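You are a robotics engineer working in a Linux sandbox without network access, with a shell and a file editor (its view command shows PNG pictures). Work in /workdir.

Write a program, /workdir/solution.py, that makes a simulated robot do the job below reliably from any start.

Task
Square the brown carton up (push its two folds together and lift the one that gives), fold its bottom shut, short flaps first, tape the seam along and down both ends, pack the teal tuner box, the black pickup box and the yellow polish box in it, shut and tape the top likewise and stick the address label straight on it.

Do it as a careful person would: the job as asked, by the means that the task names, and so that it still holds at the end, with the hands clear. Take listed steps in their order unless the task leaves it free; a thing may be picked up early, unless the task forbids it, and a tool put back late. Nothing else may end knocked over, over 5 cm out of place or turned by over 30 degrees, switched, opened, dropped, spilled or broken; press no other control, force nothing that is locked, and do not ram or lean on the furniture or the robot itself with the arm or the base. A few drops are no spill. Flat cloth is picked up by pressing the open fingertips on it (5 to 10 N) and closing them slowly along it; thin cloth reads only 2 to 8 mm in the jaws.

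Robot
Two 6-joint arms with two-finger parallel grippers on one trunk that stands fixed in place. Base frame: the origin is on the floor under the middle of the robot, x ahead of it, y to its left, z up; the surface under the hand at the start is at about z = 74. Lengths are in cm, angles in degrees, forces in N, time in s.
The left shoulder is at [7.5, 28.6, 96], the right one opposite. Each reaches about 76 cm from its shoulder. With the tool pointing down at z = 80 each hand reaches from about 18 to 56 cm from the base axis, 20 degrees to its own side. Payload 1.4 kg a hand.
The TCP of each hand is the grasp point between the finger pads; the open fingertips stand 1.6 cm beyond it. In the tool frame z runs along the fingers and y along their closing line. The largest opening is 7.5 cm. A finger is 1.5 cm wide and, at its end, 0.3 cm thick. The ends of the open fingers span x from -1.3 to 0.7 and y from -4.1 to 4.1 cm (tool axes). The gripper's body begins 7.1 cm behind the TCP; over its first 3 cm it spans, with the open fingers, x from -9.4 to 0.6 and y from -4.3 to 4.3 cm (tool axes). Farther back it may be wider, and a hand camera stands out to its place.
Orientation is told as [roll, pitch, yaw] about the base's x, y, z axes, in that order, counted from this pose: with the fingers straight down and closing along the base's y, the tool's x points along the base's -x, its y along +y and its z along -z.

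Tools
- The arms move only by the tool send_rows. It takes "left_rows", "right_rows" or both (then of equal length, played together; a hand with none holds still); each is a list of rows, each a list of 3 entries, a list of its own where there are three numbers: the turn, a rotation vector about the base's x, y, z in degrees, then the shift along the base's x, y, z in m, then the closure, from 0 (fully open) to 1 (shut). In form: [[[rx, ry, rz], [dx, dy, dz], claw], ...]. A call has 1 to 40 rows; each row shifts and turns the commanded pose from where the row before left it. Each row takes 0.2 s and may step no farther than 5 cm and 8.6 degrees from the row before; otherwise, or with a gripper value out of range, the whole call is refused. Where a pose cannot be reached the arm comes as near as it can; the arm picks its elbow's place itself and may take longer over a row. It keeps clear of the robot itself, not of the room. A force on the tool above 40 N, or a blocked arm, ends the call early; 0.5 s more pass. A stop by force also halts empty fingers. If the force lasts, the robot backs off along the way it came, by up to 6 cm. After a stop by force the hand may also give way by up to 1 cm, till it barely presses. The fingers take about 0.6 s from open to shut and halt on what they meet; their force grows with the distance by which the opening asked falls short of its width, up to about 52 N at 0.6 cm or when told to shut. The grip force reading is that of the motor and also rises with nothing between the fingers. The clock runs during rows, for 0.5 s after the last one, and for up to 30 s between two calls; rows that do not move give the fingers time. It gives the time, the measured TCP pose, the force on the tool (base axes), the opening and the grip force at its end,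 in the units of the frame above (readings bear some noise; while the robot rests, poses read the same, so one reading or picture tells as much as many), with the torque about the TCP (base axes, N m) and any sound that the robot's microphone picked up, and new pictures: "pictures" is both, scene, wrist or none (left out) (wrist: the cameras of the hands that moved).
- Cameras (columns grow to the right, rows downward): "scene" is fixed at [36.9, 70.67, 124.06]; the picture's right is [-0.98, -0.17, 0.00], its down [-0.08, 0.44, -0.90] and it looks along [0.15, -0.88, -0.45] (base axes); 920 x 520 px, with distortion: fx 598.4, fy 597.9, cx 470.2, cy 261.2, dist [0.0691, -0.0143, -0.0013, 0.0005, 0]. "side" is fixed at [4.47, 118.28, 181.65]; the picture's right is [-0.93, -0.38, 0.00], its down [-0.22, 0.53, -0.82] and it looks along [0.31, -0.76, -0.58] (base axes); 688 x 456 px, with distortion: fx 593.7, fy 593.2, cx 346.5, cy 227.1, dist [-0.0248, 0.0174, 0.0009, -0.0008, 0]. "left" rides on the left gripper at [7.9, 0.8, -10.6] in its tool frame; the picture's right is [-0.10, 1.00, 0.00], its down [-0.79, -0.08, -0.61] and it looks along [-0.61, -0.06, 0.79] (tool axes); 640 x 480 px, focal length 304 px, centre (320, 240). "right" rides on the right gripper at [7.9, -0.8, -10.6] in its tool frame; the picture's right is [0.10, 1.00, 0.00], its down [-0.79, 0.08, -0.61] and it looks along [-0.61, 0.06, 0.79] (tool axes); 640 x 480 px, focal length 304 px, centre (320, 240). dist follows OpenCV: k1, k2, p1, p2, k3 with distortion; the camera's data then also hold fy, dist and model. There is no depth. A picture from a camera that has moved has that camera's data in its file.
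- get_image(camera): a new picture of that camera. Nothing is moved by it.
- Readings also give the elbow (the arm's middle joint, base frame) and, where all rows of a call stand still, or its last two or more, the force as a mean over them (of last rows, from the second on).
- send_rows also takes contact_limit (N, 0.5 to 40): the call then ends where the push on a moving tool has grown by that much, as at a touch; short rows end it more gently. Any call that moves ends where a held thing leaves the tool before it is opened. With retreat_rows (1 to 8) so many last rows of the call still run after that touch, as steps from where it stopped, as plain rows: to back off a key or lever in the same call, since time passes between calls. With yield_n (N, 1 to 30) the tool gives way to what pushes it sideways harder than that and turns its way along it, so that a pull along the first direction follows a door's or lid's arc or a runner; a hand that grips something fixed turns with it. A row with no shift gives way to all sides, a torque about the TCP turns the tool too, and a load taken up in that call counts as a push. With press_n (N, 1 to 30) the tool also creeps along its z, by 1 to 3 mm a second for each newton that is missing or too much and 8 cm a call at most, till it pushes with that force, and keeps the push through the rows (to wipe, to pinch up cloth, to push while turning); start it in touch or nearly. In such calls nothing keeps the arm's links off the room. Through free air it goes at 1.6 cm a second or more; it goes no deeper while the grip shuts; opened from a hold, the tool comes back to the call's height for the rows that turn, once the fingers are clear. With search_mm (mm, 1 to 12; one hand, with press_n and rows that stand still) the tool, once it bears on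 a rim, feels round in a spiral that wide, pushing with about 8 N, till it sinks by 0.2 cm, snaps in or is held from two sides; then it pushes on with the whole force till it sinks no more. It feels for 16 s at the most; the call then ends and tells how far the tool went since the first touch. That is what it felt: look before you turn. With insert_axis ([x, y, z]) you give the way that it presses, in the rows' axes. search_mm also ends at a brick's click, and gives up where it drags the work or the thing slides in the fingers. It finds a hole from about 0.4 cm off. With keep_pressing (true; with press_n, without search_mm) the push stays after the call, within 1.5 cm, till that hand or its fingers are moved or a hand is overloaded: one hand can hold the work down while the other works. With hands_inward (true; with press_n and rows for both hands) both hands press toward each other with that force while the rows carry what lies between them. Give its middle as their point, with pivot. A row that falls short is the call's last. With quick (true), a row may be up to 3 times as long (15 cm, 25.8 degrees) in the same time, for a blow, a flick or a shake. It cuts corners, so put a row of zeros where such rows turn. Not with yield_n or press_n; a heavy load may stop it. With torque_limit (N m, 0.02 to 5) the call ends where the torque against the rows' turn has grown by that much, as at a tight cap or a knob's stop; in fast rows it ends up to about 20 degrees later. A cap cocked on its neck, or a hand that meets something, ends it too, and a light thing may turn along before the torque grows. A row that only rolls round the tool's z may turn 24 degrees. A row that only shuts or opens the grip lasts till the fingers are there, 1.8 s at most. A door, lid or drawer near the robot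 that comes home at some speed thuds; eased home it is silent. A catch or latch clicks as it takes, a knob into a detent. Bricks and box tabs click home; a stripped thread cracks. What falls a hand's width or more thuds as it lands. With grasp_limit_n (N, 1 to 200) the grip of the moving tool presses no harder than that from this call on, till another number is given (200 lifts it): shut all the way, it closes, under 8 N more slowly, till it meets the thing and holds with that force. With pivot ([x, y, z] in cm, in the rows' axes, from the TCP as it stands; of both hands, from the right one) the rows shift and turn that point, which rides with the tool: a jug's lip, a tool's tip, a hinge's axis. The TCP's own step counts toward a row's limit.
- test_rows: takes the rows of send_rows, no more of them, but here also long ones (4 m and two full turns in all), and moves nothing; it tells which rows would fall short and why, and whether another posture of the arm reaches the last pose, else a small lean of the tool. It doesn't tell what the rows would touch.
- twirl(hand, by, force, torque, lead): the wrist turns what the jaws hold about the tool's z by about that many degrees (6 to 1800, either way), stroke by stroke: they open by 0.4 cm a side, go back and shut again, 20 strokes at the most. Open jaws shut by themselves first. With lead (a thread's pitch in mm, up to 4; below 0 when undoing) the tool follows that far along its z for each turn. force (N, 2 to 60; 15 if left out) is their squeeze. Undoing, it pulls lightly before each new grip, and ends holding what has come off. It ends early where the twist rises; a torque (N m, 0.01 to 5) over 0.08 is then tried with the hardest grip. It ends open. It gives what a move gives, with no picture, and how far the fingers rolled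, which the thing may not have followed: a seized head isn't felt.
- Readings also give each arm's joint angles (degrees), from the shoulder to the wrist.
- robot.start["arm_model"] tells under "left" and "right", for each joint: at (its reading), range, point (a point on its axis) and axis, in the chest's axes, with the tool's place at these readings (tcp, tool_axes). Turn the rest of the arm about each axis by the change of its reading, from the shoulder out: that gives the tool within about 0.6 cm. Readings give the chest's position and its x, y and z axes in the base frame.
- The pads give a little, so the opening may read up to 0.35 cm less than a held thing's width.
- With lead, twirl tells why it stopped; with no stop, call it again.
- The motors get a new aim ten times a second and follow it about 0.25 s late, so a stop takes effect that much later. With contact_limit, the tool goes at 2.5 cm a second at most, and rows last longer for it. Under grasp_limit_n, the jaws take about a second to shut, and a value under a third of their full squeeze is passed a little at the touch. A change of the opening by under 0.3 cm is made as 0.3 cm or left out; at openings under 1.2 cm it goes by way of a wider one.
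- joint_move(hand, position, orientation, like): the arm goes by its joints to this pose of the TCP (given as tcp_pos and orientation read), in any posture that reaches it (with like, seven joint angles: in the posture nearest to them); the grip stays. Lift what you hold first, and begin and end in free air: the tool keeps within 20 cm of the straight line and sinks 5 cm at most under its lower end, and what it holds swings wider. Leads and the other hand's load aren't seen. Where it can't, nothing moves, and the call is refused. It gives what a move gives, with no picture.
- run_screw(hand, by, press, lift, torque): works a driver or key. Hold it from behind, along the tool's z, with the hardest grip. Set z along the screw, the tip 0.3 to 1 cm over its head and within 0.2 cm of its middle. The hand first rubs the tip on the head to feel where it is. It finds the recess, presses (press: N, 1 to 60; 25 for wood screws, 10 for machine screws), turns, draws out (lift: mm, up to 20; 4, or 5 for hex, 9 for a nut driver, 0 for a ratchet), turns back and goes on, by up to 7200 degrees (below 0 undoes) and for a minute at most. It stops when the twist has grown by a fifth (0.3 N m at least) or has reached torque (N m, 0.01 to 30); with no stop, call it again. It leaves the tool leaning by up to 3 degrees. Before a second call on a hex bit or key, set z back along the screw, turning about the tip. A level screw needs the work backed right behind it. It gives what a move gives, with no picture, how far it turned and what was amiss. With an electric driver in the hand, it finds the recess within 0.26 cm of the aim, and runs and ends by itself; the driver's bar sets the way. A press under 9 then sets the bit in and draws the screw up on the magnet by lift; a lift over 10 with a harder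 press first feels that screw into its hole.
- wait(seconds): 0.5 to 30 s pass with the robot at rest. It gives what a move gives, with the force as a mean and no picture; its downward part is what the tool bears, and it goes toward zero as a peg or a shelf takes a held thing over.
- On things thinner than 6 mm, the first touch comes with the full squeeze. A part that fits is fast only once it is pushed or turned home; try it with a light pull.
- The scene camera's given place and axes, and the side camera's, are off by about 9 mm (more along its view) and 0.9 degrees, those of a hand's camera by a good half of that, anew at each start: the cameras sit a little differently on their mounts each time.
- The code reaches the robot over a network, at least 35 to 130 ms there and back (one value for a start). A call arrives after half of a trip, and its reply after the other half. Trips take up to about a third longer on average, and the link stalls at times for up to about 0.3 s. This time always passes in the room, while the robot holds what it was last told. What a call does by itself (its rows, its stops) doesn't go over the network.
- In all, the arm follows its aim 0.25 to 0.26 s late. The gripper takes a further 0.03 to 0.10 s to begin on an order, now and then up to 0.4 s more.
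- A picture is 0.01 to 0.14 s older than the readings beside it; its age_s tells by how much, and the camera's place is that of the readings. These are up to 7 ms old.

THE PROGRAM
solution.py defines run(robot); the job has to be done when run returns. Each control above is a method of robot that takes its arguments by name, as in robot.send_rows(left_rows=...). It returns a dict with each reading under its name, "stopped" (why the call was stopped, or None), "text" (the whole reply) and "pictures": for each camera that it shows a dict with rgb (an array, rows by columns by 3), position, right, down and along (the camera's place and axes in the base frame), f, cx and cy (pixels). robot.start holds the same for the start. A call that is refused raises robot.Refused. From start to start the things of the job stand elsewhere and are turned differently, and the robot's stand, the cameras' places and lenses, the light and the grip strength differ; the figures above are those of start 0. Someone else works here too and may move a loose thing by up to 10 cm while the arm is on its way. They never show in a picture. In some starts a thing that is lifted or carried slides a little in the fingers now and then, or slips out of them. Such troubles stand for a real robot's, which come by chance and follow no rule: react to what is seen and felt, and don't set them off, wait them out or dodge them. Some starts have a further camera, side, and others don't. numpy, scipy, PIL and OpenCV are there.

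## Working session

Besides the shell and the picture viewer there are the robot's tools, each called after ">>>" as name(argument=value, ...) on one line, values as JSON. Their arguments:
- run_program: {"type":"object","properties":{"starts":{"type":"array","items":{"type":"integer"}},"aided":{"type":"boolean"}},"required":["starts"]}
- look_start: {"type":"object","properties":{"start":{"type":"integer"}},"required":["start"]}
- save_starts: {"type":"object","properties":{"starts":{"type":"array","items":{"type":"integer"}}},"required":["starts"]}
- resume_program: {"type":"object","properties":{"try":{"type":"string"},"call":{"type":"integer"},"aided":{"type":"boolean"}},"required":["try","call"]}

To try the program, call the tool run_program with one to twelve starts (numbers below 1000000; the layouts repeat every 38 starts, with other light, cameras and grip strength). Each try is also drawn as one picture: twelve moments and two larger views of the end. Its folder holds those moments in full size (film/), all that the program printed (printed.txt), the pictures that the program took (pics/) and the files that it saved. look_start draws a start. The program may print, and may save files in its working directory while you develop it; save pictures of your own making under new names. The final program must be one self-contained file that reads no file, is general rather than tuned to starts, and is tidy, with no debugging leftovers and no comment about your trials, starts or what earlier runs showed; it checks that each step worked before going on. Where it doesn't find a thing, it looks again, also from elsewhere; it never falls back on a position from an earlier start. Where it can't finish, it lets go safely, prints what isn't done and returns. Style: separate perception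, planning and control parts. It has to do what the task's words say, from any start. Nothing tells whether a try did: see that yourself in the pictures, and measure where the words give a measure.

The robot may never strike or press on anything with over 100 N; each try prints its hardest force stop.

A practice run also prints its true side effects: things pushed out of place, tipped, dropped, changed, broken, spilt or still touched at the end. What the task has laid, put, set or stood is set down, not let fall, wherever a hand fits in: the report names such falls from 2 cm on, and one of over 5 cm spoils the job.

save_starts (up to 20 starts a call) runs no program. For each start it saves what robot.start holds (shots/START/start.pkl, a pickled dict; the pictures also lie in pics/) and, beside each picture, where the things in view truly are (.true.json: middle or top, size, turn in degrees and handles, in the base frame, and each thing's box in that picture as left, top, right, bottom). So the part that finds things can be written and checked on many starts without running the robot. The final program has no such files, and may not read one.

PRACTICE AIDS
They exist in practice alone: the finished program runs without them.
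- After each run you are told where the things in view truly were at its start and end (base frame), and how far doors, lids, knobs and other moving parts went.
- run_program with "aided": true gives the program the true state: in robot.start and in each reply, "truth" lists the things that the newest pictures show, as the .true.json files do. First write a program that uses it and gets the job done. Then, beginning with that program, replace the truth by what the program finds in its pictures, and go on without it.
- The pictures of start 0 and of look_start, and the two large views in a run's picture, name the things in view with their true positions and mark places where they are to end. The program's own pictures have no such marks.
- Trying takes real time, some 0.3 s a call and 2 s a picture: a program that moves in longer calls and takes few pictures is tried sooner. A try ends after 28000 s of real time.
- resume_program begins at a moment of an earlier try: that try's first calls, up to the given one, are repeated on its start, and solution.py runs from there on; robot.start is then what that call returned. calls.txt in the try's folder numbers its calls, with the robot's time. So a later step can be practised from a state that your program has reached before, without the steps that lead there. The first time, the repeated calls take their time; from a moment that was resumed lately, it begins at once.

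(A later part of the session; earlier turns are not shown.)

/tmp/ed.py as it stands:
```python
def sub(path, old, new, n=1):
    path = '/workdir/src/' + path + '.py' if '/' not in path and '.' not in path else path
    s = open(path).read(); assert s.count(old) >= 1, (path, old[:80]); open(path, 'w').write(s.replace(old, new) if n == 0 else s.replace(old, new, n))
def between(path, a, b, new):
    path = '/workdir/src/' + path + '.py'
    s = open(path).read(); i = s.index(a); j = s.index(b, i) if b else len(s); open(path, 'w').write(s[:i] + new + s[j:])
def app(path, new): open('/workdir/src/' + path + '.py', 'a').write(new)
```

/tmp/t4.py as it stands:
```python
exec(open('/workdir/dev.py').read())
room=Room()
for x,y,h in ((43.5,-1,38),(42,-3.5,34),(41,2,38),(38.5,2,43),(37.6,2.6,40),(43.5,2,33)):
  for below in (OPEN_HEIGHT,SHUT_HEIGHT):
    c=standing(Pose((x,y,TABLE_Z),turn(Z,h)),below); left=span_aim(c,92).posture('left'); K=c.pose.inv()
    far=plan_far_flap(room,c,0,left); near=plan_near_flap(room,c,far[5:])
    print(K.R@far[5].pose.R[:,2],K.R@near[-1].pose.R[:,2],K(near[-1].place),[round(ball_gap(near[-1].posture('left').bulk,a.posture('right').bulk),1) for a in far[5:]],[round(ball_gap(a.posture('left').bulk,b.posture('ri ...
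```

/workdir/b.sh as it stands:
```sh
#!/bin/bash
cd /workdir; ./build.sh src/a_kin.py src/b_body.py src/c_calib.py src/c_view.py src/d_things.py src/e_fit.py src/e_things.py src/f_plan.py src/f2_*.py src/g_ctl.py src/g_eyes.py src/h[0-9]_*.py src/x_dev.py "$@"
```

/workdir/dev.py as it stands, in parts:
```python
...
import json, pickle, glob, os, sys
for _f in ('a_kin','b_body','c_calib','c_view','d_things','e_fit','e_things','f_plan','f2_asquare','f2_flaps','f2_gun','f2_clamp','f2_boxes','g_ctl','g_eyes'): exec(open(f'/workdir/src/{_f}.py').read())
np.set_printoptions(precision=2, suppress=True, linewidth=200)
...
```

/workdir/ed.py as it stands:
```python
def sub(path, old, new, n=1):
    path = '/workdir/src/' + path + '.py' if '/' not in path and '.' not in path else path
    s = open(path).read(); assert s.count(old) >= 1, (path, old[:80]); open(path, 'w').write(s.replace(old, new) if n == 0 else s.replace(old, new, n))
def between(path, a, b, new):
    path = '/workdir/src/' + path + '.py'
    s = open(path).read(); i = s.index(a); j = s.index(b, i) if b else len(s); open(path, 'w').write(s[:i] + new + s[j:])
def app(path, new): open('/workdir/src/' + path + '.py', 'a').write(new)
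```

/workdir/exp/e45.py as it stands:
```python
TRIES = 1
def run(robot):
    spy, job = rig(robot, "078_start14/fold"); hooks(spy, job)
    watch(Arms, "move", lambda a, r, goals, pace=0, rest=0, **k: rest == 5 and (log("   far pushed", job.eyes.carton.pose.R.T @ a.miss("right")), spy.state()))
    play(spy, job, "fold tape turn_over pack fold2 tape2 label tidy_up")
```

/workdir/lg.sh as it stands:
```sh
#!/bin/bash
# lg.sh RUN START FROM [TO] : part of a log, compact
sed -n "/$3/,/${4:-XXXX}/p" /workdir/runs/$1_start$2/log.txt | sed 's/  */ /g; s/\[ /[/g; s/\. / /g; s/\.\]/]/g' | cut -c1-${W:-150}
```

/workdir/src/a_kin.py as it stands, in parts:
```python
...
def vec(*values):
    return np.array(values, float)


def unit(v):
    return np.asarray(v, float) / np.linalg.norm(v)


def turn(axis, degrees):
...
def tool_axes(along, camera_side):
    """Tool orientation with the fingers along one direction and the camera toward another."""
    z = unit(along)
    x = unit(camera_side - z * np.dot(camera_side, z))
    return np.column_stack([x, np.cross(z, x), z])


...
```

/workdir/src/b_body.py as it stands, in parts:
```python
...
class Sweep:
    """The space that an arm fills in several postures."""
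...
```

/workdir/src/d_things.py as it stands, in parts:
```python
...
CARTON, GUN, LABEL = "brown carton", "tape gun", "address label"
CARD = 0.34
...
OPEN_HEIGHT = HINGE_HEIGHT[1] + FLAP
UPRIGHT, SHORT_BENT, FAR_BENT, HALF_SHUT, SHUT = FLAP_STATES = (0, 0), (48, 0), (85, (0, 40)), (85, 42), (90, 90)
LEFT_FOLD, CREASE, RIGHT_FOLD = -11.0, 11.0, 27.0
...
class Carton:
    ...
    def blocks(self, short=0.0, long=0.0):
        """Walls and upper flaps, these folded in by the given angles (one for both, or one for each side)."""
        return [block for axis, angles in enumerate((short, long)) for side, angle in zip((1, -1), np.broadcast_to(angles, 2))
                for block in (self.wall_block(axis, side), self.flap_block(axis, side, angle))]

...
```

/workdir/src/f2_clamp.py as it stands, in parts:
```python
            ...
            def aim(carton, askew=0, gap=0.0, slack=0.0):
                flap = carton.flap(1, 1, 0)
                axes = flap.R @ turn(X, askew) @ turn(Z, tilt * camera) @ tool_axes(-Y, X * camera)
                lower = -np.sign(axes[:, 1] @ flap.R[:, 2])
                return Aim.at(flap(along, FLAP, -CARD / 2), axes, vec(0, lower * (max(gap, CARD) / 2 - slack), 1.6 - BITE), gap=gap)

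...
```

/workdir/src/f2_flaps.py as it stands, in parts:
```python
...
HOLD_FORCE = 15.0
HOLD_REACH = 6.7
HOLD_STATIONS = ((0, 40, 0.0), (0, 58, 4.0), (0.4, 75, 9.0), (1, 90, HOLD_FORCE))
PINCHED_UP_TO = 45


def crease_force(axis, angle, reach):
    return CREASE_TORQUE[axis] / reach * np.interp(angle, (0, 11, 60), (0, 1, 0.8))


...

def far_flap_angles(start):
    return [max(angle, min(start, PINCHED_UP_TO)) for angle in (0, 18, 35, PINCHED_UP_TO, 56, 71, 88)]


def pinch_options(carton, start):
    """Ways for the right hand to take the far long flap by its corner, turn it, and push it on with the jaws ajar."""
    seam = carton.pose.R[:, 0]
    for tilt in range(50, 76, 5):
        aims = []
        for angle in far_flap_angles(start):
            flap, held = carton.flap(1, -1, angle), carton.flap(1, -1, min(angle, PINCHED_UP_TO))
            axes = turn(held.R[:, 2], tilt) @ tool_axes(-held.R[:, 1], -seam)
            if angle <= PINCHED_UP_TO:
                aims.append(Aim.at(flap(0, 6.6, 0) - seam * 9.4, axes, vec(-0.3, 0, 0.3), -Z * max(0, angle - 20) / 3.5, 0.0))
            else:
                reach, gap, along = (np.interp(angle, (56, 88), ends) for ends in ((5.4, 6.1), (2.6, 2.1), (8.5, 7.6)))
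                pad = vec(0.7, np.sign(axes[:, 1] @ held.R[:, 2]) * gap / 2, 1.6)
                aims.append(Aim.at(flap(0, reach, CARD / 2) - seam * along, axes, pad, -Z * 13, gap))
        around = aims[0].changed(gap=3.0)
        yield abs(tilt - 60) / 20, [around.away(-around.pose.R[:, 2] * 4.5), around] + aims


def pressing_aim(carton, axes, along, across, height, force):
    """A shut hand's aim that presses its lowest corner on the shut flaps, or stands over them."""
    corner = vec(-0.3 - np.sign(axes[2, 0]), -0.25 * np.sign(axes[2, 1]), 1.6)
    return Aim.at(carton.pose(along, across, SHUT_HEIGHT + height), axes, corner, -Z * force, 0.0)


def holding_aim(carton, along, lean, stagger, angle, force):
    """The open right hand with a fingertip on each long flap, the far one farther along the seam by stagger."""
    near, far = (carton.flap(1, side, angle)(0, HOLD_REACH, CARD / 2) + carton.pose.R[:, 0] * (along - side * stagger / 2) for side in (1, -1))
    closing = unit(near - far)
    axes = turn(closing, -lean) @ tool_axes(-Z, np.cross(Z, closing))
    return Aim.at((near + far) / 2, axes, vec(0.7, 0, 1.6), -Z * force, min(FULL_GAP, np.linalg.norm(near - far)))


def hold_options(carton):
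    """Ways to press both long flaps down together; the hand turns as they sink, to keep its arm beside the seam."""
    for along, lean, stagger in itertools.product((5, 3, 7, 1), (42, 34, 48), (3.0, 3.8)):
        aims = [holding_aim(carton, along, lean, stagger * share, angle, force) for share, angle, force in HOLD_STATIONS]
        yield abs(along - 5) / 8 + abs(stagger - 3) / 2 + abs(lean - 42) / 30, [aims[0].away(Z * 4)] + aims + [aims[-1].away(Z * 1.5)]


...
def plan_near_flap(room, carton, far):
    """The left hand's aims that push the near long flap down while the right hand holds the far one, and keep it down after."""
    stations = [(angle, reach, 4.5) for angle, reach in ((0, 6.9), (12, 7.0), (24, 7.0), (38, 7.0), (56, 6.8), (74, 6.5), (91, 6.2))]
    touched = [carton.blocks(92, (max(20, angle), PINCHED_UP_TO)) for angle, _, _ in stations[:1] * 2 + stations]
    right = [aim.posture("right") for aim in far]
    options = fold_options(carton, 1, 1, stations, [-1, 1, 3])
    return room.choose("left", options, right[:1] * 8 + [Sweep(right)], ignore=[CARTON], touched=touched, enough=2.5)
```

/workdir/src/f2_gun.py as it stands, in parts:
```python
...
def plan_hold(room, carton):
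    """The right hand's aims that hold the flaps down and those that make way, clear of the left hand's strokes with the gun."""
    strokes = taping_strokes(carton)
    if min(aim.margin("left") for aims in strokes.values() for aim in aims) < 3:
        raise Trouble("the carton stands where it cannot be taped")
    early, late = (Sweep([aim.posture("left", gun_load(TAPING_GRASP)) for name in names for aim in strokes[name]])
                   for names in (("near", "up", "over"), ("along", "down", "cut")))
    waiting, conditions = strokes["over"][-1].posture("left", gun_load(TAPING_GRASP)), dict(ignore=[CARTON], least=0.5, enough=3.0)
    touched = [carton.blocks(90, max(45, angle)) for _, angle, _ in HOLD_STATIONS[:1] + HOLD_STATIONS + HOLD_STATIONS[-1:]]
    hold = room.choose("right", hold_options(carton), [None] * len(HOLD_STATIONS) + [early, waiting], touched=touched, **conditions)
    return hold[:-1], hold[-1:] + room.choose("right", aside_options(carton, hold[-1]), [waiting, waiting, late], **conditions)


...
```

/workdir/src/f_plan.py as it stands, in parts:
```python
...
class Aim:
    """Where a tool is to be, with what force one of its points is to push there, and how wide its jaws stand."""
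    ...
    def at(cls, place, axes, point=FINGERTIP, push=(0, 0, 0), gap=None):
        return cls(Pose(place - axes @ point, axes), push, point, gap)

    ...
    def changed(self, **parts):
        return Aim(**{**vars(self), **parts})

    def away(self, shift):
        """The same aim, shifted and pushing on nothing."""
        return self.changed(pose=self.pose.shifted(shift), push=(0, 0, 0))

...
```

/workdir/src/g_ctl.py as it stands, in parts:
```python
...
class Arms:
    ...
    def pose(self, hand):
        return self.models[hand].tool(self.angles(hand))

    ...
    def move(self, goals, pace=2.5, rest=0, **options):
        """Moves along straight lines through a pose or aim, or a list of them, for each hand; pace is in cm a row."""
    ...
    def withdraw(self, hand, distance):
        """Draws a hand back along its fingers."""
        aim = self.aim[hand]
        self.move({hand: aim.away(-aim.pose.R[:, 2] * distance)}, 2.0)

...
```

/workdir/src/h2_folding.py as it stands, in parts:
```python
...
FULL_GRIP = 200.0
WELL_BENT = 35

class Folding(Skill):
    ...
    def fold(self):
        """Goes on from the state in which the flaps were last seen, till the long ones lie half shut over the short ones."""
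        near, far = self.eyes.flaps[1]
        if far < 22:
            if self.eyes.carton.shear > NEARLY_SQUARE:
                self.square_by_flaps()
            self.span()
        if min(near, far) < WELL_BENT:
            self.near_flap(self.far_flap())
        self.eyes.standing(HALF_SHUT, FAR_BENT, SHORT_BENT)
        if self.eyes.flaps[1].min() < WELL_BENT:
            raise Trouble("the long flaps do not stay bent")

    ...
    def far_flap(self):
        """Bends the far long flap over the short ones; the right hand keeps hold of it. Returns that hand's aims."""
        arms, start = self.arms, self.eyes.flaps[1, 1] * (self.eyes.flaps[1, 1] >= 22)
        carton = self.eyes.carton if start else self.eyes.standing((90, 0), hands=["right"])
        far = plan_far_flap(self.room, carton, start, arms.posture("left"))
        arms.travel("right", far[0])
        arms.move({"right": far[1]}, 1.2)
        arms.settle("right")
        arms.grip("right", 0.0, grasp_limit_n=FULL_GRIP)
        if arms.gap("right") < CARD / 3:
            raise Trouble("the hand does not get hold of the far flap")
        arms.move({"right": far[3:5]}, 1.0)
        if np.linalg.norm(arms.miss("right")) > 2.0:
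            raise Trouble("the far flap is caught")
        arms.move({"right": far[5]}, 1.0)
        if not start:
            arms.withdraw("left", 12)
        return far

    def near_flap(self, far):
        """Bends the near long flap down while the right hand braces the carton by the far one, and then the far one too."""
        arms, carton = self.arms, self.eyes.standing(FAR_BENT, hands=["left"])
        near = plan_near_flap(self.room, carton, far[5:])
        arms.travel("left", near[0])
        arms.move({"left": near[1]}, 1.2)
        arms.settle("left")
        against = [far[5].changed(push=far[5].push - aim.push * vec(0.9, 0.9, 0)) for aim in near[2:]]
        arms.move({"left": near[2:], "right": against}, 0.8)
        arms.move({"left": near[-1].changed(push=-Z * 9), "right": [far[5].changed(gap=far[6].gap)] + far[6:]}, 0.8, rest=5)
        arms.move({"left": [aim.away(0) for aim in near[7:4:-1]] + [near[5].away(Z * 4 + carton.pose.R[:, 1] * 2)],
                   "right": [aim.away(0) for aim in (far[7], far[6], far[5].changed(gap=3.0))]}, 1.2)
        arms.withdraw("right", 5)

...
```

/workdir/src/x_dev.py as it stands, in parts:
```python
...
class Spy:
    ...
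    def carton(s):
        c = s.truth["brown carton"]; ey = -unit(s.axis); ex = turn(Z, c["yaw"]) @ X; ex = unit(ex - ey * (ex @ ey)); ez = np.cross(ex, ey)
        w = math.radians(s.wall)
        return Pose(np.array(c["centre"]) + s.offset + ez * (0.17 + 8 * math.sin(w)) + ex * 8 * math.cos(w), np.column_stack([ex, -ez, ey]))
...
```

>>> resume_program(try="runs/078_start14", call=116, aided=true)

```text
start 14: the program ran to its end; ended at 340 s after 56 calls; force stops 0; side effects: none; picture: runs/081_start14/film.png
truly, at the start (base frame, cm): brown carton middle [47.8, 10.9, 74.2], turned -115.0 degrees; teal tuner box middle [43.5, -26.5, 76.0], turned -91.0 degrees; brown carton inside top [43.8, 12.8, 82.3], turned -115.0 degrees; black pickup box middle [33.6, -26.1, 75.7], turned -97.0 degrees; yellow polish box middle [52.6, -26.4, 75.7], turned 72.0 degrees; address label middle [63.3, -31.3, 81.5], turned -107.0 degrees; brown carton right wall middle [39.7, -6.3, 74.5], turned to 2.0 degrees (shut 90.0, open 0.0); brown carton back bottom flap middle [32.7, 0.3, 75.1], turned to 0.0 degrees (shut 90.0, open 0.0); brown carton front bottom flap middle [39.5, 14.8, 74.2], turned to 0.0 degrees (shut 90.0, open 0.0); brown carton left bottom flap middle [41.2, 17.3, 74.8], turned to 0.0 degrees (shut 90.0, open 0.0); brown carton right top flap middle [47.6, -10.1, 74.5], turned to -0.0 degrees (shut 90.0, open 0.0); brown carton back wall middle [41.0, -3.6, 75.1], turned to 178.0 degrees (shut 90.0, open 0.0); brown carton right bottom flap middle [31.8, -2.6, 74.5], turned to -0.0 degrees (shut 90.0, open 0.0); brown carton back top flap middle [49.2, -7.5, 75.1], turned to 0.0 degrees (shut 90.0, open 0.0); brown carton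 left wall middle [49.1, 13.6, 74.8], turned to 2.0 degrees (shut 90.0, open 0.0); brown carton front top flap middle [56.1, 7.0, 74.2], turned to 0.0 degrees (shut 90.0, open 0.0)
truly, at the end (base frame, cm): brown carton middle [37.8, 6.9, 87.1], turned -152.0 degrees; teal tuner box middle [43.5, -26.5, 76.0], turned -91.0 degrees; black pickup box middle [33.6, -26.1, 75.7], turned -97.0 degrees; yellow polish box middle [52.6, -26.4, 75.7], turned 72.0 degrees; address label middle [63.3, -31.3, 81.5], turned -107.0 degrees; brown carton front bottom flap middle [39.2, 4.2, 94.9], turned to 48.2 degrees (shut 90.0, open 0.0); brown carton back bottom flap middle [44.8, -5.8, 95.8], turned to 28.3 degrees (shut 90.0, open 0.0); brown carton right bottom flap middle [35.4, -3.6, 92.0], turned to 87.8 degrees (shut 90.0, open 0.0); brown carton right wall middle [31.9, -5.6, 87.1], turned to 90.8 degrees (shut 90.0, open 0.0); red tape gun middle [47.4, 33.3, 76.9], turned -1.0 degrees; brown carton back wall middle [45.7, -7.5, 87.1], turned to 89.2 degrees (shut 90.0, open 0.0); grey bar magnet middle [37.5, 48.5, 74.4], turned -90.0 degrees; brown carton left bottom flap middle [48.1, 3.0, 92.1], turned to 86.2 degrees (shut 90.0, open 0.0); brown carton right top flap middle [31.9, -5.5, 78.4], turned to -0.0 degrees (shut 90.0, open 0.0); brown carton front top flap middle [37.9, 6.8, 78.0], turned to 1.4 degrees (shut 90.0, open 0.0); wound coil middle [49.0, 48.0, 74.7], turned -90.0 degrees
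truly, parts that move: brown carton right wall turns from 90 (shut) to 0 (open) degrees: 2 at the start, 2 to 90.8 on the way, 90.8 at the end; brown carton back bottom flap turns from 90 (shut) to 0 (open) degrees: 0 at the start, -1.5 to 54.7 on the way, 28.3 at the end; brown carton front bottom flap turns from 90 (shut) to 0 (open) degrees: 0 at the start, -1.5 to 90.3 on the way, 48.2 at the end; brown carton left bottom flap turns from 90 (shut) to 0 (open) degrees: 0 at the start, 0 to 93.9 on the way, 86.2 at the end; brown carton right top flap turns from 90 (shut) to 0 (open) degrees: -0 at the start, -0 to -0 on the way, -0 at the end; brown carton back wall turns from 90 (shut) to 0 (open) degrees: 178 at the start, 89.2 to 178 on the way, 89.2 at the end; brown carton right bottom flap turns from 90 (shut) to 0 (open) degrees: -0 at the start, -0 to 100.1 on the way, 87.8 at the end; brown carton back top flap turns from 90 (shut) to 0 (open) degrees: 0 at the start, -3 to 0.8 on the way, -1.2 at the end
trouble in fold the long flaps do not stay bent
```

```bash
cd /workdir && W=200 ./lg.sh 081 14 "after span"; ls runs/081_start14/pics | tail -12 | tr '\n' ' '
```

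```text
 after span [0.1 -0.1 -0.2] [-0.1 0.1 -0 ]
 TRUE [42.4 -1.4 87.1] 37.0 up 180 wall 87.6 B [94, 93, -2, -2] T [0, 0, 1, 0]
#139 t280 r [36.9 -13.1 104.6] F3 g1.52 w 87.6 
 SEEN [42.3 -1.2 87.2] 37.0 shear 5 [93 93 0 -3] agree 0.24 views 1 cpu 0.43
 TRUE [42.4 -1.4 87.1] 37.0 up 180 wall 87.6 B [94, 93, -2, -2] T [0, 0, 1, 0]
#141 t285 r [37 -15.4 100.8] F3 g3.0 w 87.6 
#142 t286 r [40 -13 98.2] F3 g3.0 w 87.6 
#143 t287 r [40.1 -13 98.4] F3 g3.0 w 87.6 
#144 t288 r [40.1 -13.1 98.2] F2 g3.0 w 87.6 
#145 t289 r [40.2 -13.2 98.2] F3 g0.27 w 88.4 
#146 t292 r [37.9 -10.5 97.1] F7 g0.27 w 88.0 
#147 t294 r [37.4 -9.7 96.2] F7 g0.27 w 88.1 
#148 t296 l [39.3 4.6 102.7] F1 g7.49 w 88.1 
 after far_flap [0.3 -0 -0.1] [0 0.1 0.2]
 TRUE [42.3 -1.2 87.1] 36.0 up 180 wall 88.1 B [85, 88, -1, 44] T [0, 0, 1, 1]
#150 t298 l [31.9 6.2 105.5] F2 g7.49 w 88.1 
 SEEN [42.3 -1.4 87.2] 36.6 shear 3 [84 87 0 42] agree 0.24 views 1 cpu 0.62
 TRUE [42.3 -1.2 87.1] 36.0 up 180 wall 88.1 B [85, 88, -1, 44] T [0, 0, 1, 1]
#152 t307 l [37.8 5.4 103.7] F4 g4.48 w 88.1 
#153 t308 l [38 5.4 100.4] F5 g4.48 w 88.1 
#154 t309 l [37.9 5.4 100.3] F6 g4.48 w 88.1 
#155 t313 l [42.6 -1.3 93.9] F7 g4.45 r [37.3 -9.7 96.3] F6 g0.27 w 88.9 
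#156 t317 l [42.3 -0.9 93.6] F9 g4.33 r [37.1 -8.9 93.4] F21 g2.24 w 89.0 
 far pushed [-1 -2.3 1.6]
 TRUE [41.8 -0.9 87.1] 36.0 up 180 wall 89.0 B [90, 90, 90, 55] T [0, 0, 5, -3]
#158 t320 l [39.9 2.3 103.2] F4 g4.48 r [37.4 -9.9 96.5] F3 g3.08 w 90.8 
#159 t321 r [33.1 -11.1 98.2] F2 g3.08 w 90.8 
 after near_flap [-0 0.3 0 ] [0.1 -0.2 -0.1]
 TRUE [41.6 -0.1 87.1] 28.0 up 180 wall 90.8 B [86, 88, 48, 28] T [0, 0, 1, -1]
#161 t323 l [35.9 11.2 104.5] F4 g4.48 w 90.8 
#163 t328 r [33.5 -8.7 106.2] F1 g3.08 w 90.8 
 SEEN [41.5 -0.3 87.2] 28.0 shear -2 [84 87 48 30] agree 0.27 views 2 cpu 1.44
 TRUE [41.6 -0.1 87.1] 28.0 up 180 wall 90.8 B [86, 88, 48, 28] T [0, 0, 1, -1]
! MISHAP the long flaps do not stay bent ['fold:2584', 'fold:2280']
 TRUE [41.6 -0.1 87.1] 28.0 up 180 wall 90.8 B [86, 88, 48, 28] T [0, 0, 1, -1]
#166 t330 l [35.6 11.3 104.4] F4 g4.48 w 90.8 
#167 t332 l [36.3 7.5 111.4] F6 g4.48 w 90.8 
#168 t333 r [33.3 -8.6 106.4] F3 g3.08 w 90.8 
#169 t334 r [31.8 -9.2 110 ] F5 g3.08 w 90.8 
#170 t337 r [30.6 -31.9 102.7] F2 g3.08 w 90.8 
#171 t340 l [30.8 32.2 102.7] F4 g4.48 w 90.8 
!! TROUBLE the long flaps do not stay bent ['do:2550', 'fold:2584', 'fold:2280']
 TRUE [41.6 -0.1 87.1] 28.0 up 180 wall 90.8 B [86, 88, 48, 28] T [0, 0, 1, -1]
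188_scene.json 188_scene.png 191_scene.json 191_scene.png 193_left.json 193_left.png 195_right.json 195_right.png 196_scene.json 196_scene.png 203_scene.json 203_scene.png 
```

```bash
cd /workdir && cat > /tmp/p.py <<'E'
from ed import *
between('f2_flaps','def far_flap_angles(start):','def pressing_aim(','''def far_flap_angles(start):
    return [max(angle, min(start, PINCHED_UP_TO)) for angle in (0, 18, 35, PINCHED_UP_TO, PINCHED_UP_TO + 3, 60, 73, 86)]


def pinch_options(carton, start):
    """Ways for the right hand to take the far long flap by its corner, turn it, and push it on with the jaws ajar."""
    seam = carton.pose.R[:, 0]
    for tilt in range(50, 76, 5):
        aims = []
        for angle in far_flap_angles(start):
            flap, held = carton.flap(1, -1, angle), carton.flap(1, -1, min(angle, PINCHED_UP_TO))
            axes = turn(held.R[:, 2], tilt) @ tool_axes(-held.R[:, 1], -seam)
            if angle <= PINCHED_UP_TO:
                aims.append(Aim.at(flap(0, 6.6, 0) - seam * 9.4, axes, vec(-0.3, 0, 0.3), -Z * max(0, angle - 20) / 3.5, 0.0))
            else:
                pad = vec(0.7, np.sign(axes[:, 1] @ held.R[:, 2]) * AJAR / 2, 1.6)
                push = -unit(flap.R[:, 2] + Z / 2) * (crease_force(1, angle, 6.2) + 1)
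                aims.append(Aim.at(flap(0, 6.2, CARD / 2) - seam * 8.2, axes, pad, push, AJAR))
        around = aims[0].changed(gap=3.0)
        yield abs(tilt - 60) / 20, [around.away(-around.pose.R[:, 2] * 4.5), around] + aims


''')
sub('f2_flaps','PINCHED_UP_TO = 45\n','PINCHED_UP_TO = 45\nAJAR = 2.0\n')
between('h2_folding','        arms.move({"left": near[-1].changed(push=-Z * 9)','        arms.withdraw("right", 5)','''        arms.move({"left": near[-1].changed(push=-Z * 11), "right": far[6:]}, 0.8, rest=15)
        arms.move({"left": [near[-1]] + [aim.away(0) for aim in near[7:4:-1]] + [near[5].away(Z * 4 + carton.pose.R[:, 1] * 2)],
                   "right": [far[-1]] + [aim.away(0) for aim in (far[8], far[7], far[4].changed(gap=3.5))]}, 1.0)
''')
E
python3 /tmp/p.py; sed -i 's/rest == 5/rest == 15/' exp/e45.py; ./b.sh exp/e41.py exp/e45.py; OMP_NUM_THREADS=1 python3 /tmp/t4.py | sed "s/np.float64//g; s/[()']//g; s/array//g" | head -12 | cut -c1-110
```

```text
[ 0.87 -0.35 -0.35] [-0.21 -0.6  -0.77] [3.   1.97 5.16] [4.7, 3.5, 3.5, 3.7, 4.2] [4.0, 4.8, 7.0]
[ 0.87 -0.35 -0.35] [-0.21 -0.62 -0.76] [3.   1.97 5.16] [4.9, 3.6, 3.5, 3.7, 4.2] [4.0, 4.7, 6.8]
[ 0.87 -0.35 -0.35] [-0.21 -0.6  -0.77] [3.   1.97 5.16] [4.7, 3.5, 3.5, 3.7, 4.2] [4.0, 4.8, 7.0]
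[ 0.87 -0.35 -0.35] [-0.21 -0.62 -0.76] [3.   1.97 5.16] [4.9, 3.6, 3.5, 3.7, 4.2] [4.0, 4.7, 6.8]
[ 0.87 -0.35 -0.35] [-0.21 -0.6  -0.77] [3.   1.97 5.16] [4.7, 3.5, 3.5, 3.7, 4.2] [4.0, 4.8, 7.0]
[ 0.82 -0.41 -0.41] [-0.21 -0.62 -0.76] [3.   1.97 5.16] [3.9, 2.6, 2.4, 2.6, 3.1] [3.0, 3.7, 5.9]
[ 0.87 -0.35 -0.35] [-0.26 -0.59 -0.76] [1.   1.97 5.16] [3.8, 2.6, 2.5, 2.8, 3.4] [3.6, 4.9, 7.7]
[ 0.82 -0.41 -0.41] [-0.21 -0.62 -0.76] [3.   1.97 5.16] [3.9, 2.6, 2.4, 2.6, 3.1] [3.0, 3.7, 5.9]
[ 0.87 -0.35 -0.35] [-0.26 -0.59 -0.76] [1.   1.97 5.16] [3.8, 2.6, 2.5, 2.8, 3.4] [3.6, 4.9, 7.7]
[ 0.87 -0.35 -0.35] [-0.26 -0.61 -0.75] [1.   1.97 5.16] [4.0, 2.7, 2.6, 2.8, 3.3] [3.6, 4.9, 7.4]
[ 0.87 -0.35 -0.35] [-0.21 -0.57 -0.79] [3.   1.97 5.16] [4.6, 3.4, 3.4, 3.7, 4.2] [4.0, 4.9, 7.4]
[ 0.87 -0.35 -0.35] [-0.21 -0.62 -0.76] [3.   1.97 5.16] [4.9, 3.6, 3.5, 3.7, 4.2] [4.0, 4.7, 6.8]
```

```bash
cd /workdir && cat > /tmp/p.py <<'E'
from ed import *
sub('f2_flaps','[Sweep(right)], ignore=[CARTON], touched=touched, enough=2.5)','[Sweep(right)], ignore=[CARTON], touched=touched, enough=2.0)')
E
python3 /tmp/p.py; ./b.sh exp/e41.py exp/e45.py; OMP_NUM_THREADS=1 python3 /tmp/t4.py | sed "s/np.float64//g; s/[()']//g; s/array//g" | head -3 | cut -c1-110
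```

```text
[ 0.87 -0.35 -0.35] [-0.21 -0.6  -0.77] [1.   1.97 5.16] [3.0, 1.7, 1.6, 1.9, 2.5] [2.3, 3.2, 5.7]
[ 0.87 -0.35 -0.35] [-0.21 -0.62 -0.76] [1.   1.97 5.16] [3.2, 1.8, 1.7, 1.9, 2.5] [2.3, 3.1, 5.3]
[ 0.87 -0.35 -0.35] [-0.21 -0.6  -0.77] [1.   1.97 5.16] [3.0, 1.7, 1.6, 1.9, 2.5] [2.3, 3.2, 5.7]
```

>>> resume_program(try="runs/078_start14", call=116, aided=true)

```text
start 14: the program ran to its end; ended at 335 s after 50 calls; force stops 0; side effects: none; picture: runs/082_start14/film.png
truly, at the start (base frame, cm): brown carton middle [47.8, 10.9, 74.2], turned -115.0 degrees; teal tuner box middle [43.5, -26.5, 76.0], turned -91.0 degrees; brown carton inside top [43.8, 12.8, 82.3], turned -115.0 degrees; black pickup box middle [33.6, -26.1, 75.7], turned -97.0 degrees; yellow polish box middle [52.6, -26.4, 75.7], turned 72.0 degrees; address label middle [63.3, -31.3, 81.5], turned -107.0 degrees; brown carton right wall middle [39.7, -6.3, 74.5], turned to 2.0 degrees (shut 90.0, open 0.0); brown carton back bottom flap middle [32.7, 0.3, 75.1], turned to 0.0 degrees (shut 90.0, open 0.0); brown carton front bottom flap middle [39.5, 14.8, 74.2], turned to 0.0 degrees (shut 90.0, open 0.0); brown carton left bottom flap middle [41.2, 17.3, 74.8], turned to 0.0 degrees (shut 90.0, open 0.0); brown carton right top flap middle [47.6, -10.1, 74.5], turned to -0.0 degrees (shut 90.0, open 0.0); brown carton back wall middle [41.0, -3.6, 75.1], turned to 178.0 degrees (shut 90.0, open 0.0); brown carton right bottom flap middle [31.8, -2.6, 74.5], turned to -0.0 degrees (shut 90.0, open 0.0); brown carton back top flap middle [49.2, -7.5, 75.1], turned to 0.0 degrees (shut 90.0, open 0.0); brown carton left wall middle [49.1,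 13.6, 74.8], turned to 2.0 degrees (shut 90.0, open 0.0); brown carton front top flap middle [56.1, 7.0, 74.2], turned to 0.0 degrees (shut 90.0, open 0.0)
truly, at the end (base frame, cm): brown carton middle [37.6, 5.7, 87.1], turned -146.0 degrees; teal tuner box middle [43.5, -26.5, 76.0], turned -91.0 degrees; brown carton inside top [42.1, -1.1, 91.6], turned -146.0 degrees; black pickup box middle [33.6, -26.1, 75.7], turned -97.0 degrees; yellow polish box middle [52.6, -26.4, 75.7], turned 72.0 degrees; address label middle [63.3, -31.3, 81.5], turned -107.0 degrees; brown carton right bottom flap middle [36.2, -5.2, 92.1], turned to 86.6 degrees (shut 90.0, open 0.0); brown carton right wall middle [32.8, -7.4, 87.1], turned to 89.5 degrees (shut 90.0, open 0.0); brown carton front bottom flap middle [39.3, 3.1, 94.9], turned to 48.8 degrees (shut 90.0, open 0.0); brown carton back bottom flap middle [45.2, -6.0, 95.4], turned to 37.7 degrees (shut 90.0, open 0.0); red tape gun middle [47.4, 33.3, 76.9], turned -1.0 degrees; brown carton back wall middle [46.6, -8.0, 87.1], turned to 90.5 degrees (shut 90.0, open 0.0); grey bar magnet middle [37.5, 48.5, 74.4], turned -90.0 degrees; brown carton right top flap middle [32.8, -7.4, 78.4], turned to -0.0 degrees (shut 90.0, open 0.0); brown carton left bottom flap middle [48.0, 2.8, 92.0], turned to 87.4 degrees (shut 90.0, open 0.0); brown carton front top flap middle [37.7, 5.6, 78.0], turned to 1.4 degrees (shut 90.0, open 0.0)
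truly, parts that move: brown carton right wall turns from 90 (shut) to 0 (open) degrees: 2 at the start, 2 to 89.5 on the way, 89.5 at the end; brown carton back bottom flap turns from 90 (shut) to 0 (open) degrees: 0 at the start, -1.5 to 76 on the way, 37.7 at the end; brown carton front bottom flap turns from 90 (shut) to 0 (open) degrees: 0 at the start, -1.5 to 90.3 on the way, 48.8 at the end; brown carton left bottom flap turns from 90 (shut) to 0 (open) degrees: 0 at the start, 0 to 94.7 on the way, 87.4 at the end; brown carton right top flap turns from 90 (shut) to 0 (open) degrees: -0 at the start, -0 to -0 on the way, -0 at the end; brown carton back wall turns from 90 (shut) to 0 (open) degrees: 178 at the start, 90.5 to 178 on the way, 90.5 at the end; brown carton right bottom flap turns from 90 (shut) to 0 (open) degrees: -0 at the start, -0 to 101.6 on the way, 86.6 at the end; brown carton back top flap turns from 90 (shut) to 0 (open) degrees: 0 at the start, -1.3 to 2.5 on the way, -0.4 at the end
trouble in fold the long flaps do not stay bent
```

```bash
cd /workdir && W=200 ./lg.sh 082 14 "^#155" MISHAP
```

```text
#155 t319 l [36.4 11.4 104.7] F5 g4.48 w 89.5 
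#157 t323 r [33.6 -8.5 106.2] F4 g3.5 w 89.5 
 SEEN [42.1 -1.2 87.2] 33.9 shear 1 [87 87 33 39] agree 0.24 views 2 cpu 1.31
 TRUE [42 -1 87.1] 34.0 up 180 wall 89.5 B [87, 87, 49, 38] T [0, 0, 1, 0]
! MISHAP the long flaps do not stay bent ['fold:2585', 'fold:2281']
```

```bash
cd /workdir && W=200 ./lg.sh 082 14 "^#14[6-9]" "^#155" | tail -12; cat src/e_things.py | sed -n '/def fit_flaps/,/^def tape_places/p'; sed -n '/^def fit_carton/,/^$/p' src/e_things.py | head -0
```

```text
#147 t302 l [36.1 4.6 103.8] F3 g4.48 w 87.7 
#148 t303 l [36.2 4.5 100.4] F4 g4.48 w 87.7 
#149 t307 l [40.6 -1.7 94.5] F8 g4.41 r [37.8 -9.6 96.4] F5 g0.27 w 89.1 
#150 t312 l [40.2 -1.4 93.9] F11 g4.41 r [36.5 -7.5 93.2] F9 g1.98 w 89.1 
 far pushed [-0.3 -0.8 0.8]
 TRUE [42.1 -1.2 87.1] 36.0 up 180 wall 89.1 B [90, 90, 90, 76] T [0, 0, 5, -1]
#152 t316 l [38.2 1.2 103.2] F2 g4.48 r [38.4 -10.2 97.5] F2 g3.5 w 89.5 
#153 t318 r [34.1 -11.8 99.6] F3 g3.5 w 89.5 
 after near_flap [0 -0 -0.2] [0 -0 0.3]
 TRUE [42 -1 87.1] 34.0 up 180 wall 89.5 B [87, 87, 49, 38] T [0, 0, 1, 0]
#155 t319 l [36.4 11.4 104.7] F5 g4.48 w 89.5 
def fit_flaps(carton, pose, views, flaps, screens):
    """The angles of the upper flaps, by axis and side, starting from the expected ones."""
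    flaps = np.array([np.broadcast_to(angles, 2) for angles in flaps], float)
    for axis, k in itertools.product((1, 0), (0, 1)):
        others = [block.on(pose) for n, block in enumerate(carton.blocks(*flaps)) if n != 4 * axis + 2 * k + 1]

        def score(angle):
            shape = Shape().solid(carton.flap_block(axis, 1 - 2 * k, angle), None, 1.5)
            return Fit(shape, views, others + screens).scores(pose, level=1)[0] - abs(angle - flaps[axis, k]) / 12

        flaps[axis, k] = max(range(-6, 94, 3), key=score)
    return flaps


def fit_carton(build, guess, views, states, screens, reach, swing, shears):
    """Fits the carton that build makes for each shear, with its flaps in any of some states.
    Returns its level frame, shear and flaps, and how well the views bear them out."""
    def fit(shear, flaps):
        return Fit(carton_shape(build(shear), *flaps), views, screens)

    def first(shear, flaps):
        return *fit(shear, flaps).polish(fit(shear, flaps).search(guess, reach, swing)), shear, flaps

    _, pose, shear, flaps = max(itertools.starmap(first, itertools.product(shears, states)), key=lambda item: item[0])
    for step in (4, 0, 2, 1) if len(shears) > 1 else (0,):
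        if not step:
            flaps = fit_flaps(build(shear), pose, views, flaps, screens)
        _, pose, shear = max(((*fit(near, flaps).polish(pose, ((0, 0.25), (0, 0.1))), near) for near in {shear, shear - step, shear + step}),
                             key=lambda item: item[0])
    return pose, shear, flaps, fit(shear, flaps).agreement(pose)[0]


def tape_places(carton):
```

```bash
cd /workdir && cat > /tmp/p.py <<'E'
from ed import *
sub('f2_flaps','(crease_force(1, angle, 6.2) + 1)','(crease_force(1, angle, 6.2) + (angle - 40) / 15)')
sub('f2_flaps','HOLD_STATIONS = ((0, 40, 0.0), (0, 58, 4.0), (0.4, 75, 9.0), (1, 90, HOLD_FORCE))','HOLD_STATIONS = ((0, (46, 36), 0.0), (0, (62, 52), 4.0), (0.4, (77, 72), 9.0), (1, (90, 90), HOLD_FORCE))')
sub('f2_flaps','def holding_aim(carton, along, lean, stagger, angle, force):','def holding_aim(carton, along, lean, stagger, angles, force):')
sub('f2_flaps','''    near, far = (carton.flap(1, side, angle)(0, HOLD_REACH, CARD / 2) + carton.pose.R[:, 0] * (along - side * stagger / 2) for side in (1, -1))''',
'''    near, far = (carton.flap(1, side, angle)(0, HOLD_REACH, CARD / 2) + carton.pose.R[:, 0] * (along - side * stagger / 2)
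                 for side, angle in zip((1, -1), angles))''')
sub('f2_flaps','stagger * share, angle, force) for share, angle, force in','stagger * share, angles, force) for share, angles, force in')
sub('f2_gun','carton.blocks(90, max(45, angle)) for _, angle, _ in','carton.blocks(90, np.add(angles, 4)) for _, angles, _ in')
sub('h2_folding','WELL_BENT = 35','BENT = 22')
sub('h2_folding','WELL_BENT','BENT',0)
sub('h2_folding','if far < 22:','if far < BENT:')
sub('h2_folding','[1, 1] >= 22)','[1, 1] >= BENT)')
sub('d_things','(85, (0, 40)), (85, 42), (90, 90)','(85, (0, 40)), (85, (48, 39)), (90, 90)')
E
python3 /tmp/p.py; ./b.sh exp/e41.py exp/e45.py;  OMP_NUM_THREADS=1 python3 /tmp/t3.py | sed "s/np.float64//g; s/[()']//g" | cut -c1-100 | grep -v "^  "
```

```text
43.5, -1, 38 13.2 [3.   0.   5.27] 4.8 [ 0.41  0.53 -0.74] [34, 46, 48, 47, 30] L 32
43.5, -1, 38 5.27 [5.   0.   5.27] 4.2 [ 0.47  0.48 -0.74] [47, 56, 57, 56, 42] L 12
42, -3.5, 34 13.2 [5.   0.   5.27] 4.8 [ 0.41  0.53 -0.74] [36, 49, 51, 51, 36] L 29
42, -3.5, 34 5.27 [5.   0.   5.27] 4.2 [ 0.47  0.48 -0.74] [59, 68, 70, 70, 57] L 12
41, 2, 38 13.2 [5.   0.   5.27] 4.2 [ 0.47  0.48 -0.74] [26, 37, 40, 42, 32] L 28
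41, 2, 38 5.27 [5.   0.   5.27] 4.2 [ 0.47  0.48 -0.74] [47, 56, 58, 58, 46] L 10
38.5, 2, 43 13.2 [5.   0.   5.27] 4.8 [ 0.41  0.53 -0.74] [33, 45, 47, 47, 31] L 29
38.5, 2, 43 5.27 [5.   0.   5.27] 4.2 [ 0.47  0.48 -0.74] [55, 64, 66, 66, 52] L 9
37.6, 2.6, 40 13.2 [ 5.   -0.    5.27] 4.2 [ 0.47  0.48 -0.74] [34, 46, 48, 51, 42] L 25
37.6, 2.6, 40 5.27 [ 5.   -0.    5.27] 4.2 [ 0.47  0.48 -0.74] [56, 65, 67, 68, 57] L 9
43.5, 2, 33 13.2 [ 5.   -0.    5.27] 4.2 [ 0.47  0.48 -0.74] [18, 29, 32, 35, 26] L 19
43.5, 2, 33 5.27 [ 5.   -0.    5.27] 4.2 [ 0.47  0.48 -0.74] [39, 47, 49, 50, 40] L 10
```

>>> resume_program(try="runs/078_start14", call=116, aided=true)

```text
start 14: the program ran to its end; ended at 354 s after 61 calls; force stops 0; side effects: none; picture: runs/083_start14/film.png
truly, at the start (base frame, cm): brown carton middle [47.8, 10.9, 74.2], turned -115.0 degrees; teal tuner box middle [43.5, -26.5, 76.0], turned -91.0 degrees; brown carton inside top [43.8, 12.8, 82.3], turned -115.0 degrees; black pickup box middle [33.6, -26.1, 75.7], turned -97.0 degrees; yellow polish box middle [52.6, -26.4, 75.7], turned 72.0 degrees; address label middle [63.3, -31.3, 81.5], turned -107.0 degrees; brown carton right wall middle [39.7, -6.3, 74.5], turned to 2.0 degrees (shut 90.0, open 0.0); brown carton back bottom flap middle [32.7, 0.3, 75.1], turned to 0.0 degrees (shut 90.0, open 0.0); brown carton front bottom flap middle [39.5, 14.8, 74.2], turned to 0.0 degrees (shut 90.0, open 0.0); brown carton left bottom flap middle [41.2, 17.3, 74.8], turned to 0.0 degrees (shut 90.0, open 0.0); brown carton right top flap middle [47.6, -10.1, 74.5], turned to -0.0 degrees (shut 90.0, open 0.0); brown carton back wall middle [41.0, -3.6, 75.1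], turned to 178.0 degrees (shut 90.0, open 0.0); brown carton right bottom flap middle [31.8, -2.6, 74.5], turned to -0.0 degrees (shut 90.0, open 0.0); brown carton back top flap middle [49.2, -7.5, 75.1], turned to 0.0 degrees (shut 90.0, open 0.0); brown carton left wall middle [49.1, 13.6, 74.8], turned to 2.0 degrees (shut 90.0, open 0.0); brown carton front top flap middle [56.1, 7.0, 74.2], turned to 0.0 degrees (shut 90.0, open 0.0)
truly, at the end (base frame, cm): brown carton middle [40.4, 0.0, 87.1], turned -123.0 degrees; teal tuner box middle [43.5, -26.5, 76.0], turned -91.0 degrees; brown carton inside top [47.3, -4.4, 91.6], turned -123.0 degrees; black pickup box middle [33.6, -26.1, 75.7], turned -97.0 degrees; yellow polish box middle [52.6, -26.4, 75.7], turned 72.0 degrees; address label middle [63.3, -31.3, 81.5], turned -107.0 degrees; brown carton right wall middle [41.2, -13.9, 87.1], turned to 89.1 degrees (shut 90.0, open 0.0); brown carton right bottom flap middle [43.5, -10.5, 92.1], turned to 86.4 degrees (shut 90.0, open 0.0); red tape gun middle [47.4, 33.3, 76.9], turned -1.0 degrees; brown carton right top flap middle [41.2, -13.9, 78.4], turned to -0.0 degrees (shut 90.0, open 0.0); brown carton back bottom flap middle [52.3, -7.9, 95.7], turned to 30.7 degrees (shut 90.0, open 0.0); brown carton front bottom flap middle [43.0, -1.7, 94.8], turned to 49.7 degrees (shut 90.0, open 0.0); grey bar magnet middle [37.5, 48.5, 74.4], turned -90.0 degrees; brown carton back wall middle [54.1, -9.0, 87.1], turned to 90.9 degrees (shut 90.0, open 0.0); wound coil middle [49.0, 48.0, 74.7], turned -90.0 degrees; brown carton left bottom flap middle [51.0, 1.5, 92.0], turned to 87.8 degrees (shut 90.0, open 0.0)
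truly, parts that move: brown carton right wall turns from 90 (shut) to 0 (open) degrees: 2 at the start, 2 to 90 on the way, 89.1 at the end; brown carton back bottom flap turns from 90 (shut) to 0 (open) degrees: 0 at the start, -1.5 to 54.6 on the way, 30.7 at the end; brown carton front bottom flap turns from 90 (shut) to 0 (open) degrees: 0 at the start, -1.5 to 90.3 on the way, 49.7 at the end; brown carton left bottom flap turns from 90 (shut) to 0 (open) degrees: 0 at the start, 0 to 93.6 on the way, 87.8 at the end; brown carton right top flap turns from 90 (shut) to 0 (open) degrees: -0 at the start, -0 to -0 on the way, -0 at the end; brown carton back wall turns from 90 (shut) to 0 (open) degrees: 178 at the start, 90 to 178 on the way, 90.9 at the end; brown carton right bottom flap turns from 90 (shut) to 0 (open) degrees: -0 at the start, -0 to 102.2 on the way, 86.4 at the end; brown carton back top flap turns from 90 (shut) to 0 (open) degrees: 0 at the start, -3.7 to 12.1 on the way, 1.9 at the end
trouble in tape the flaps do not go down
```

```bash
cd /workdir && W=200 ./lg.sh 083 14 "after far_flap" MISHAP; ls runs/083_start14/pics | tail -22 | grep png | tr '\n' ' '
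```

```text
 after far_flap [0.1 -0 -0 ] [-0 0.1 0.2]
 TRUE [42 -1.7 87.1] 36.0 up 180 wall 87.6 B [84, 89, -1, 45] T [0, 0, 1, 1]
#148 t295 l [31.7 6.1 105.4] F4 g7.49 w 87.6 
 SEEN [42.2 -1.6 87.2] 36.5 shear 3 [84 84 0 54] agree 0.22 views 1 cpu 0.4
 TRUE [42 -1.7 87.1] 36.0 up 180 wall 87.6 B [84, 89, -1, 45] T [0, 0, 1, 1]
#150 t303 l [37.6 5.2 103.8] F1 g4.48 w 87.6 
#151 t304 l [37.7 5.2 100.3] F5 g4.48 w 87.6 
#152 t308 l [42.6 -1.8 94 ] F6 g4.45 r [37.4 -9.9 96.3] F6 g0.27 w 89.0 
#153 t314 l [42 -1 93.5] F10 g4.29 r [36.4 -8.1 94.3] F18 g2.13 w 89.0 
 far pushed [-0.4 -1.2 2.1]
 TRUE [41.5 -1.1 87.1] 36.0 up 180 wall 89.0 B [90, 90, 90, 55] T [0, 0, 7, -4]
#155 t318 l [39.9 1.9 103.2] F2 g4.48 r [37.9 -10.6 97.3] F1 g3.5 w 90.0 
#156 t319 r [33.5 -12 99.1] F3 g3.5 w 90.0 
 after near_flap [0.1 0.2 0.1] [-0.2 0 -0.1]
 TRUE [41.8 -0.8 87.1] 30.0 up 180 wall 90.0 B [87, 87, 49, 30] T [0, 0, 2, -1]
#158 t320 l [36.3 10.9 104.7] F4 g4.48 w 90.0 
#160 t324 r [33.5 -9.3 106.1] F4 g3.5 w 90.0 
 SEEN [41.6 -1 87.2] 29.7 shear -1 [87 87 48 30] agree 0.25 views 2 cpu 1.5
 TRUE [41.8 -0.8 87.1] 30.0 up 180 wall 90.0 B [87, 87, 49, 30] T [0, 0, 2, -1]
== tape from call 161 cpu 16
#162 t328 l [30.8 32.2 102.7] F3 g4.48 w 90.0 
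#163 t330 r [46.5 1.7 102.5] F2 g7.49 w 90.0 
#164 t331 r [46.8 1.7 102.3] F5 g7.49 w 90.0 
#165 t332 r [46.7 1.5 101.9] F6 g7.49 w 90.0 
#166 t333 r [46.9 1.5 102.2] F5 g7.49 w 90.0 
#167 t338 r [47 0.9 93.4] F32 g4.52 w 88.9 
#168 t341 l [35.6 11.4 104.8] F1 g4.48 w 88.9 
 SEEN [40.9 1.4 87.2] 48.1 shear 0 [90 90 90 90] agree 0.13 views 1 cpu 0.26
 TRUE [46.9 -4.4 87 ] 48.0 up 179 wall 88.9 B [88, 87, 60, 36] T [0, 0, -2, 12]
! MISHAP the flaps do not go down ['tape:2593', 'g:2681', 'hold_down:2355']
165_scene.png 167_right.png 177_scene.png 179_left.png 185_scene.png 188_scene.png 190_left.png 192_right.png 201_left.png 202_scene.png 209_scene.png 
```

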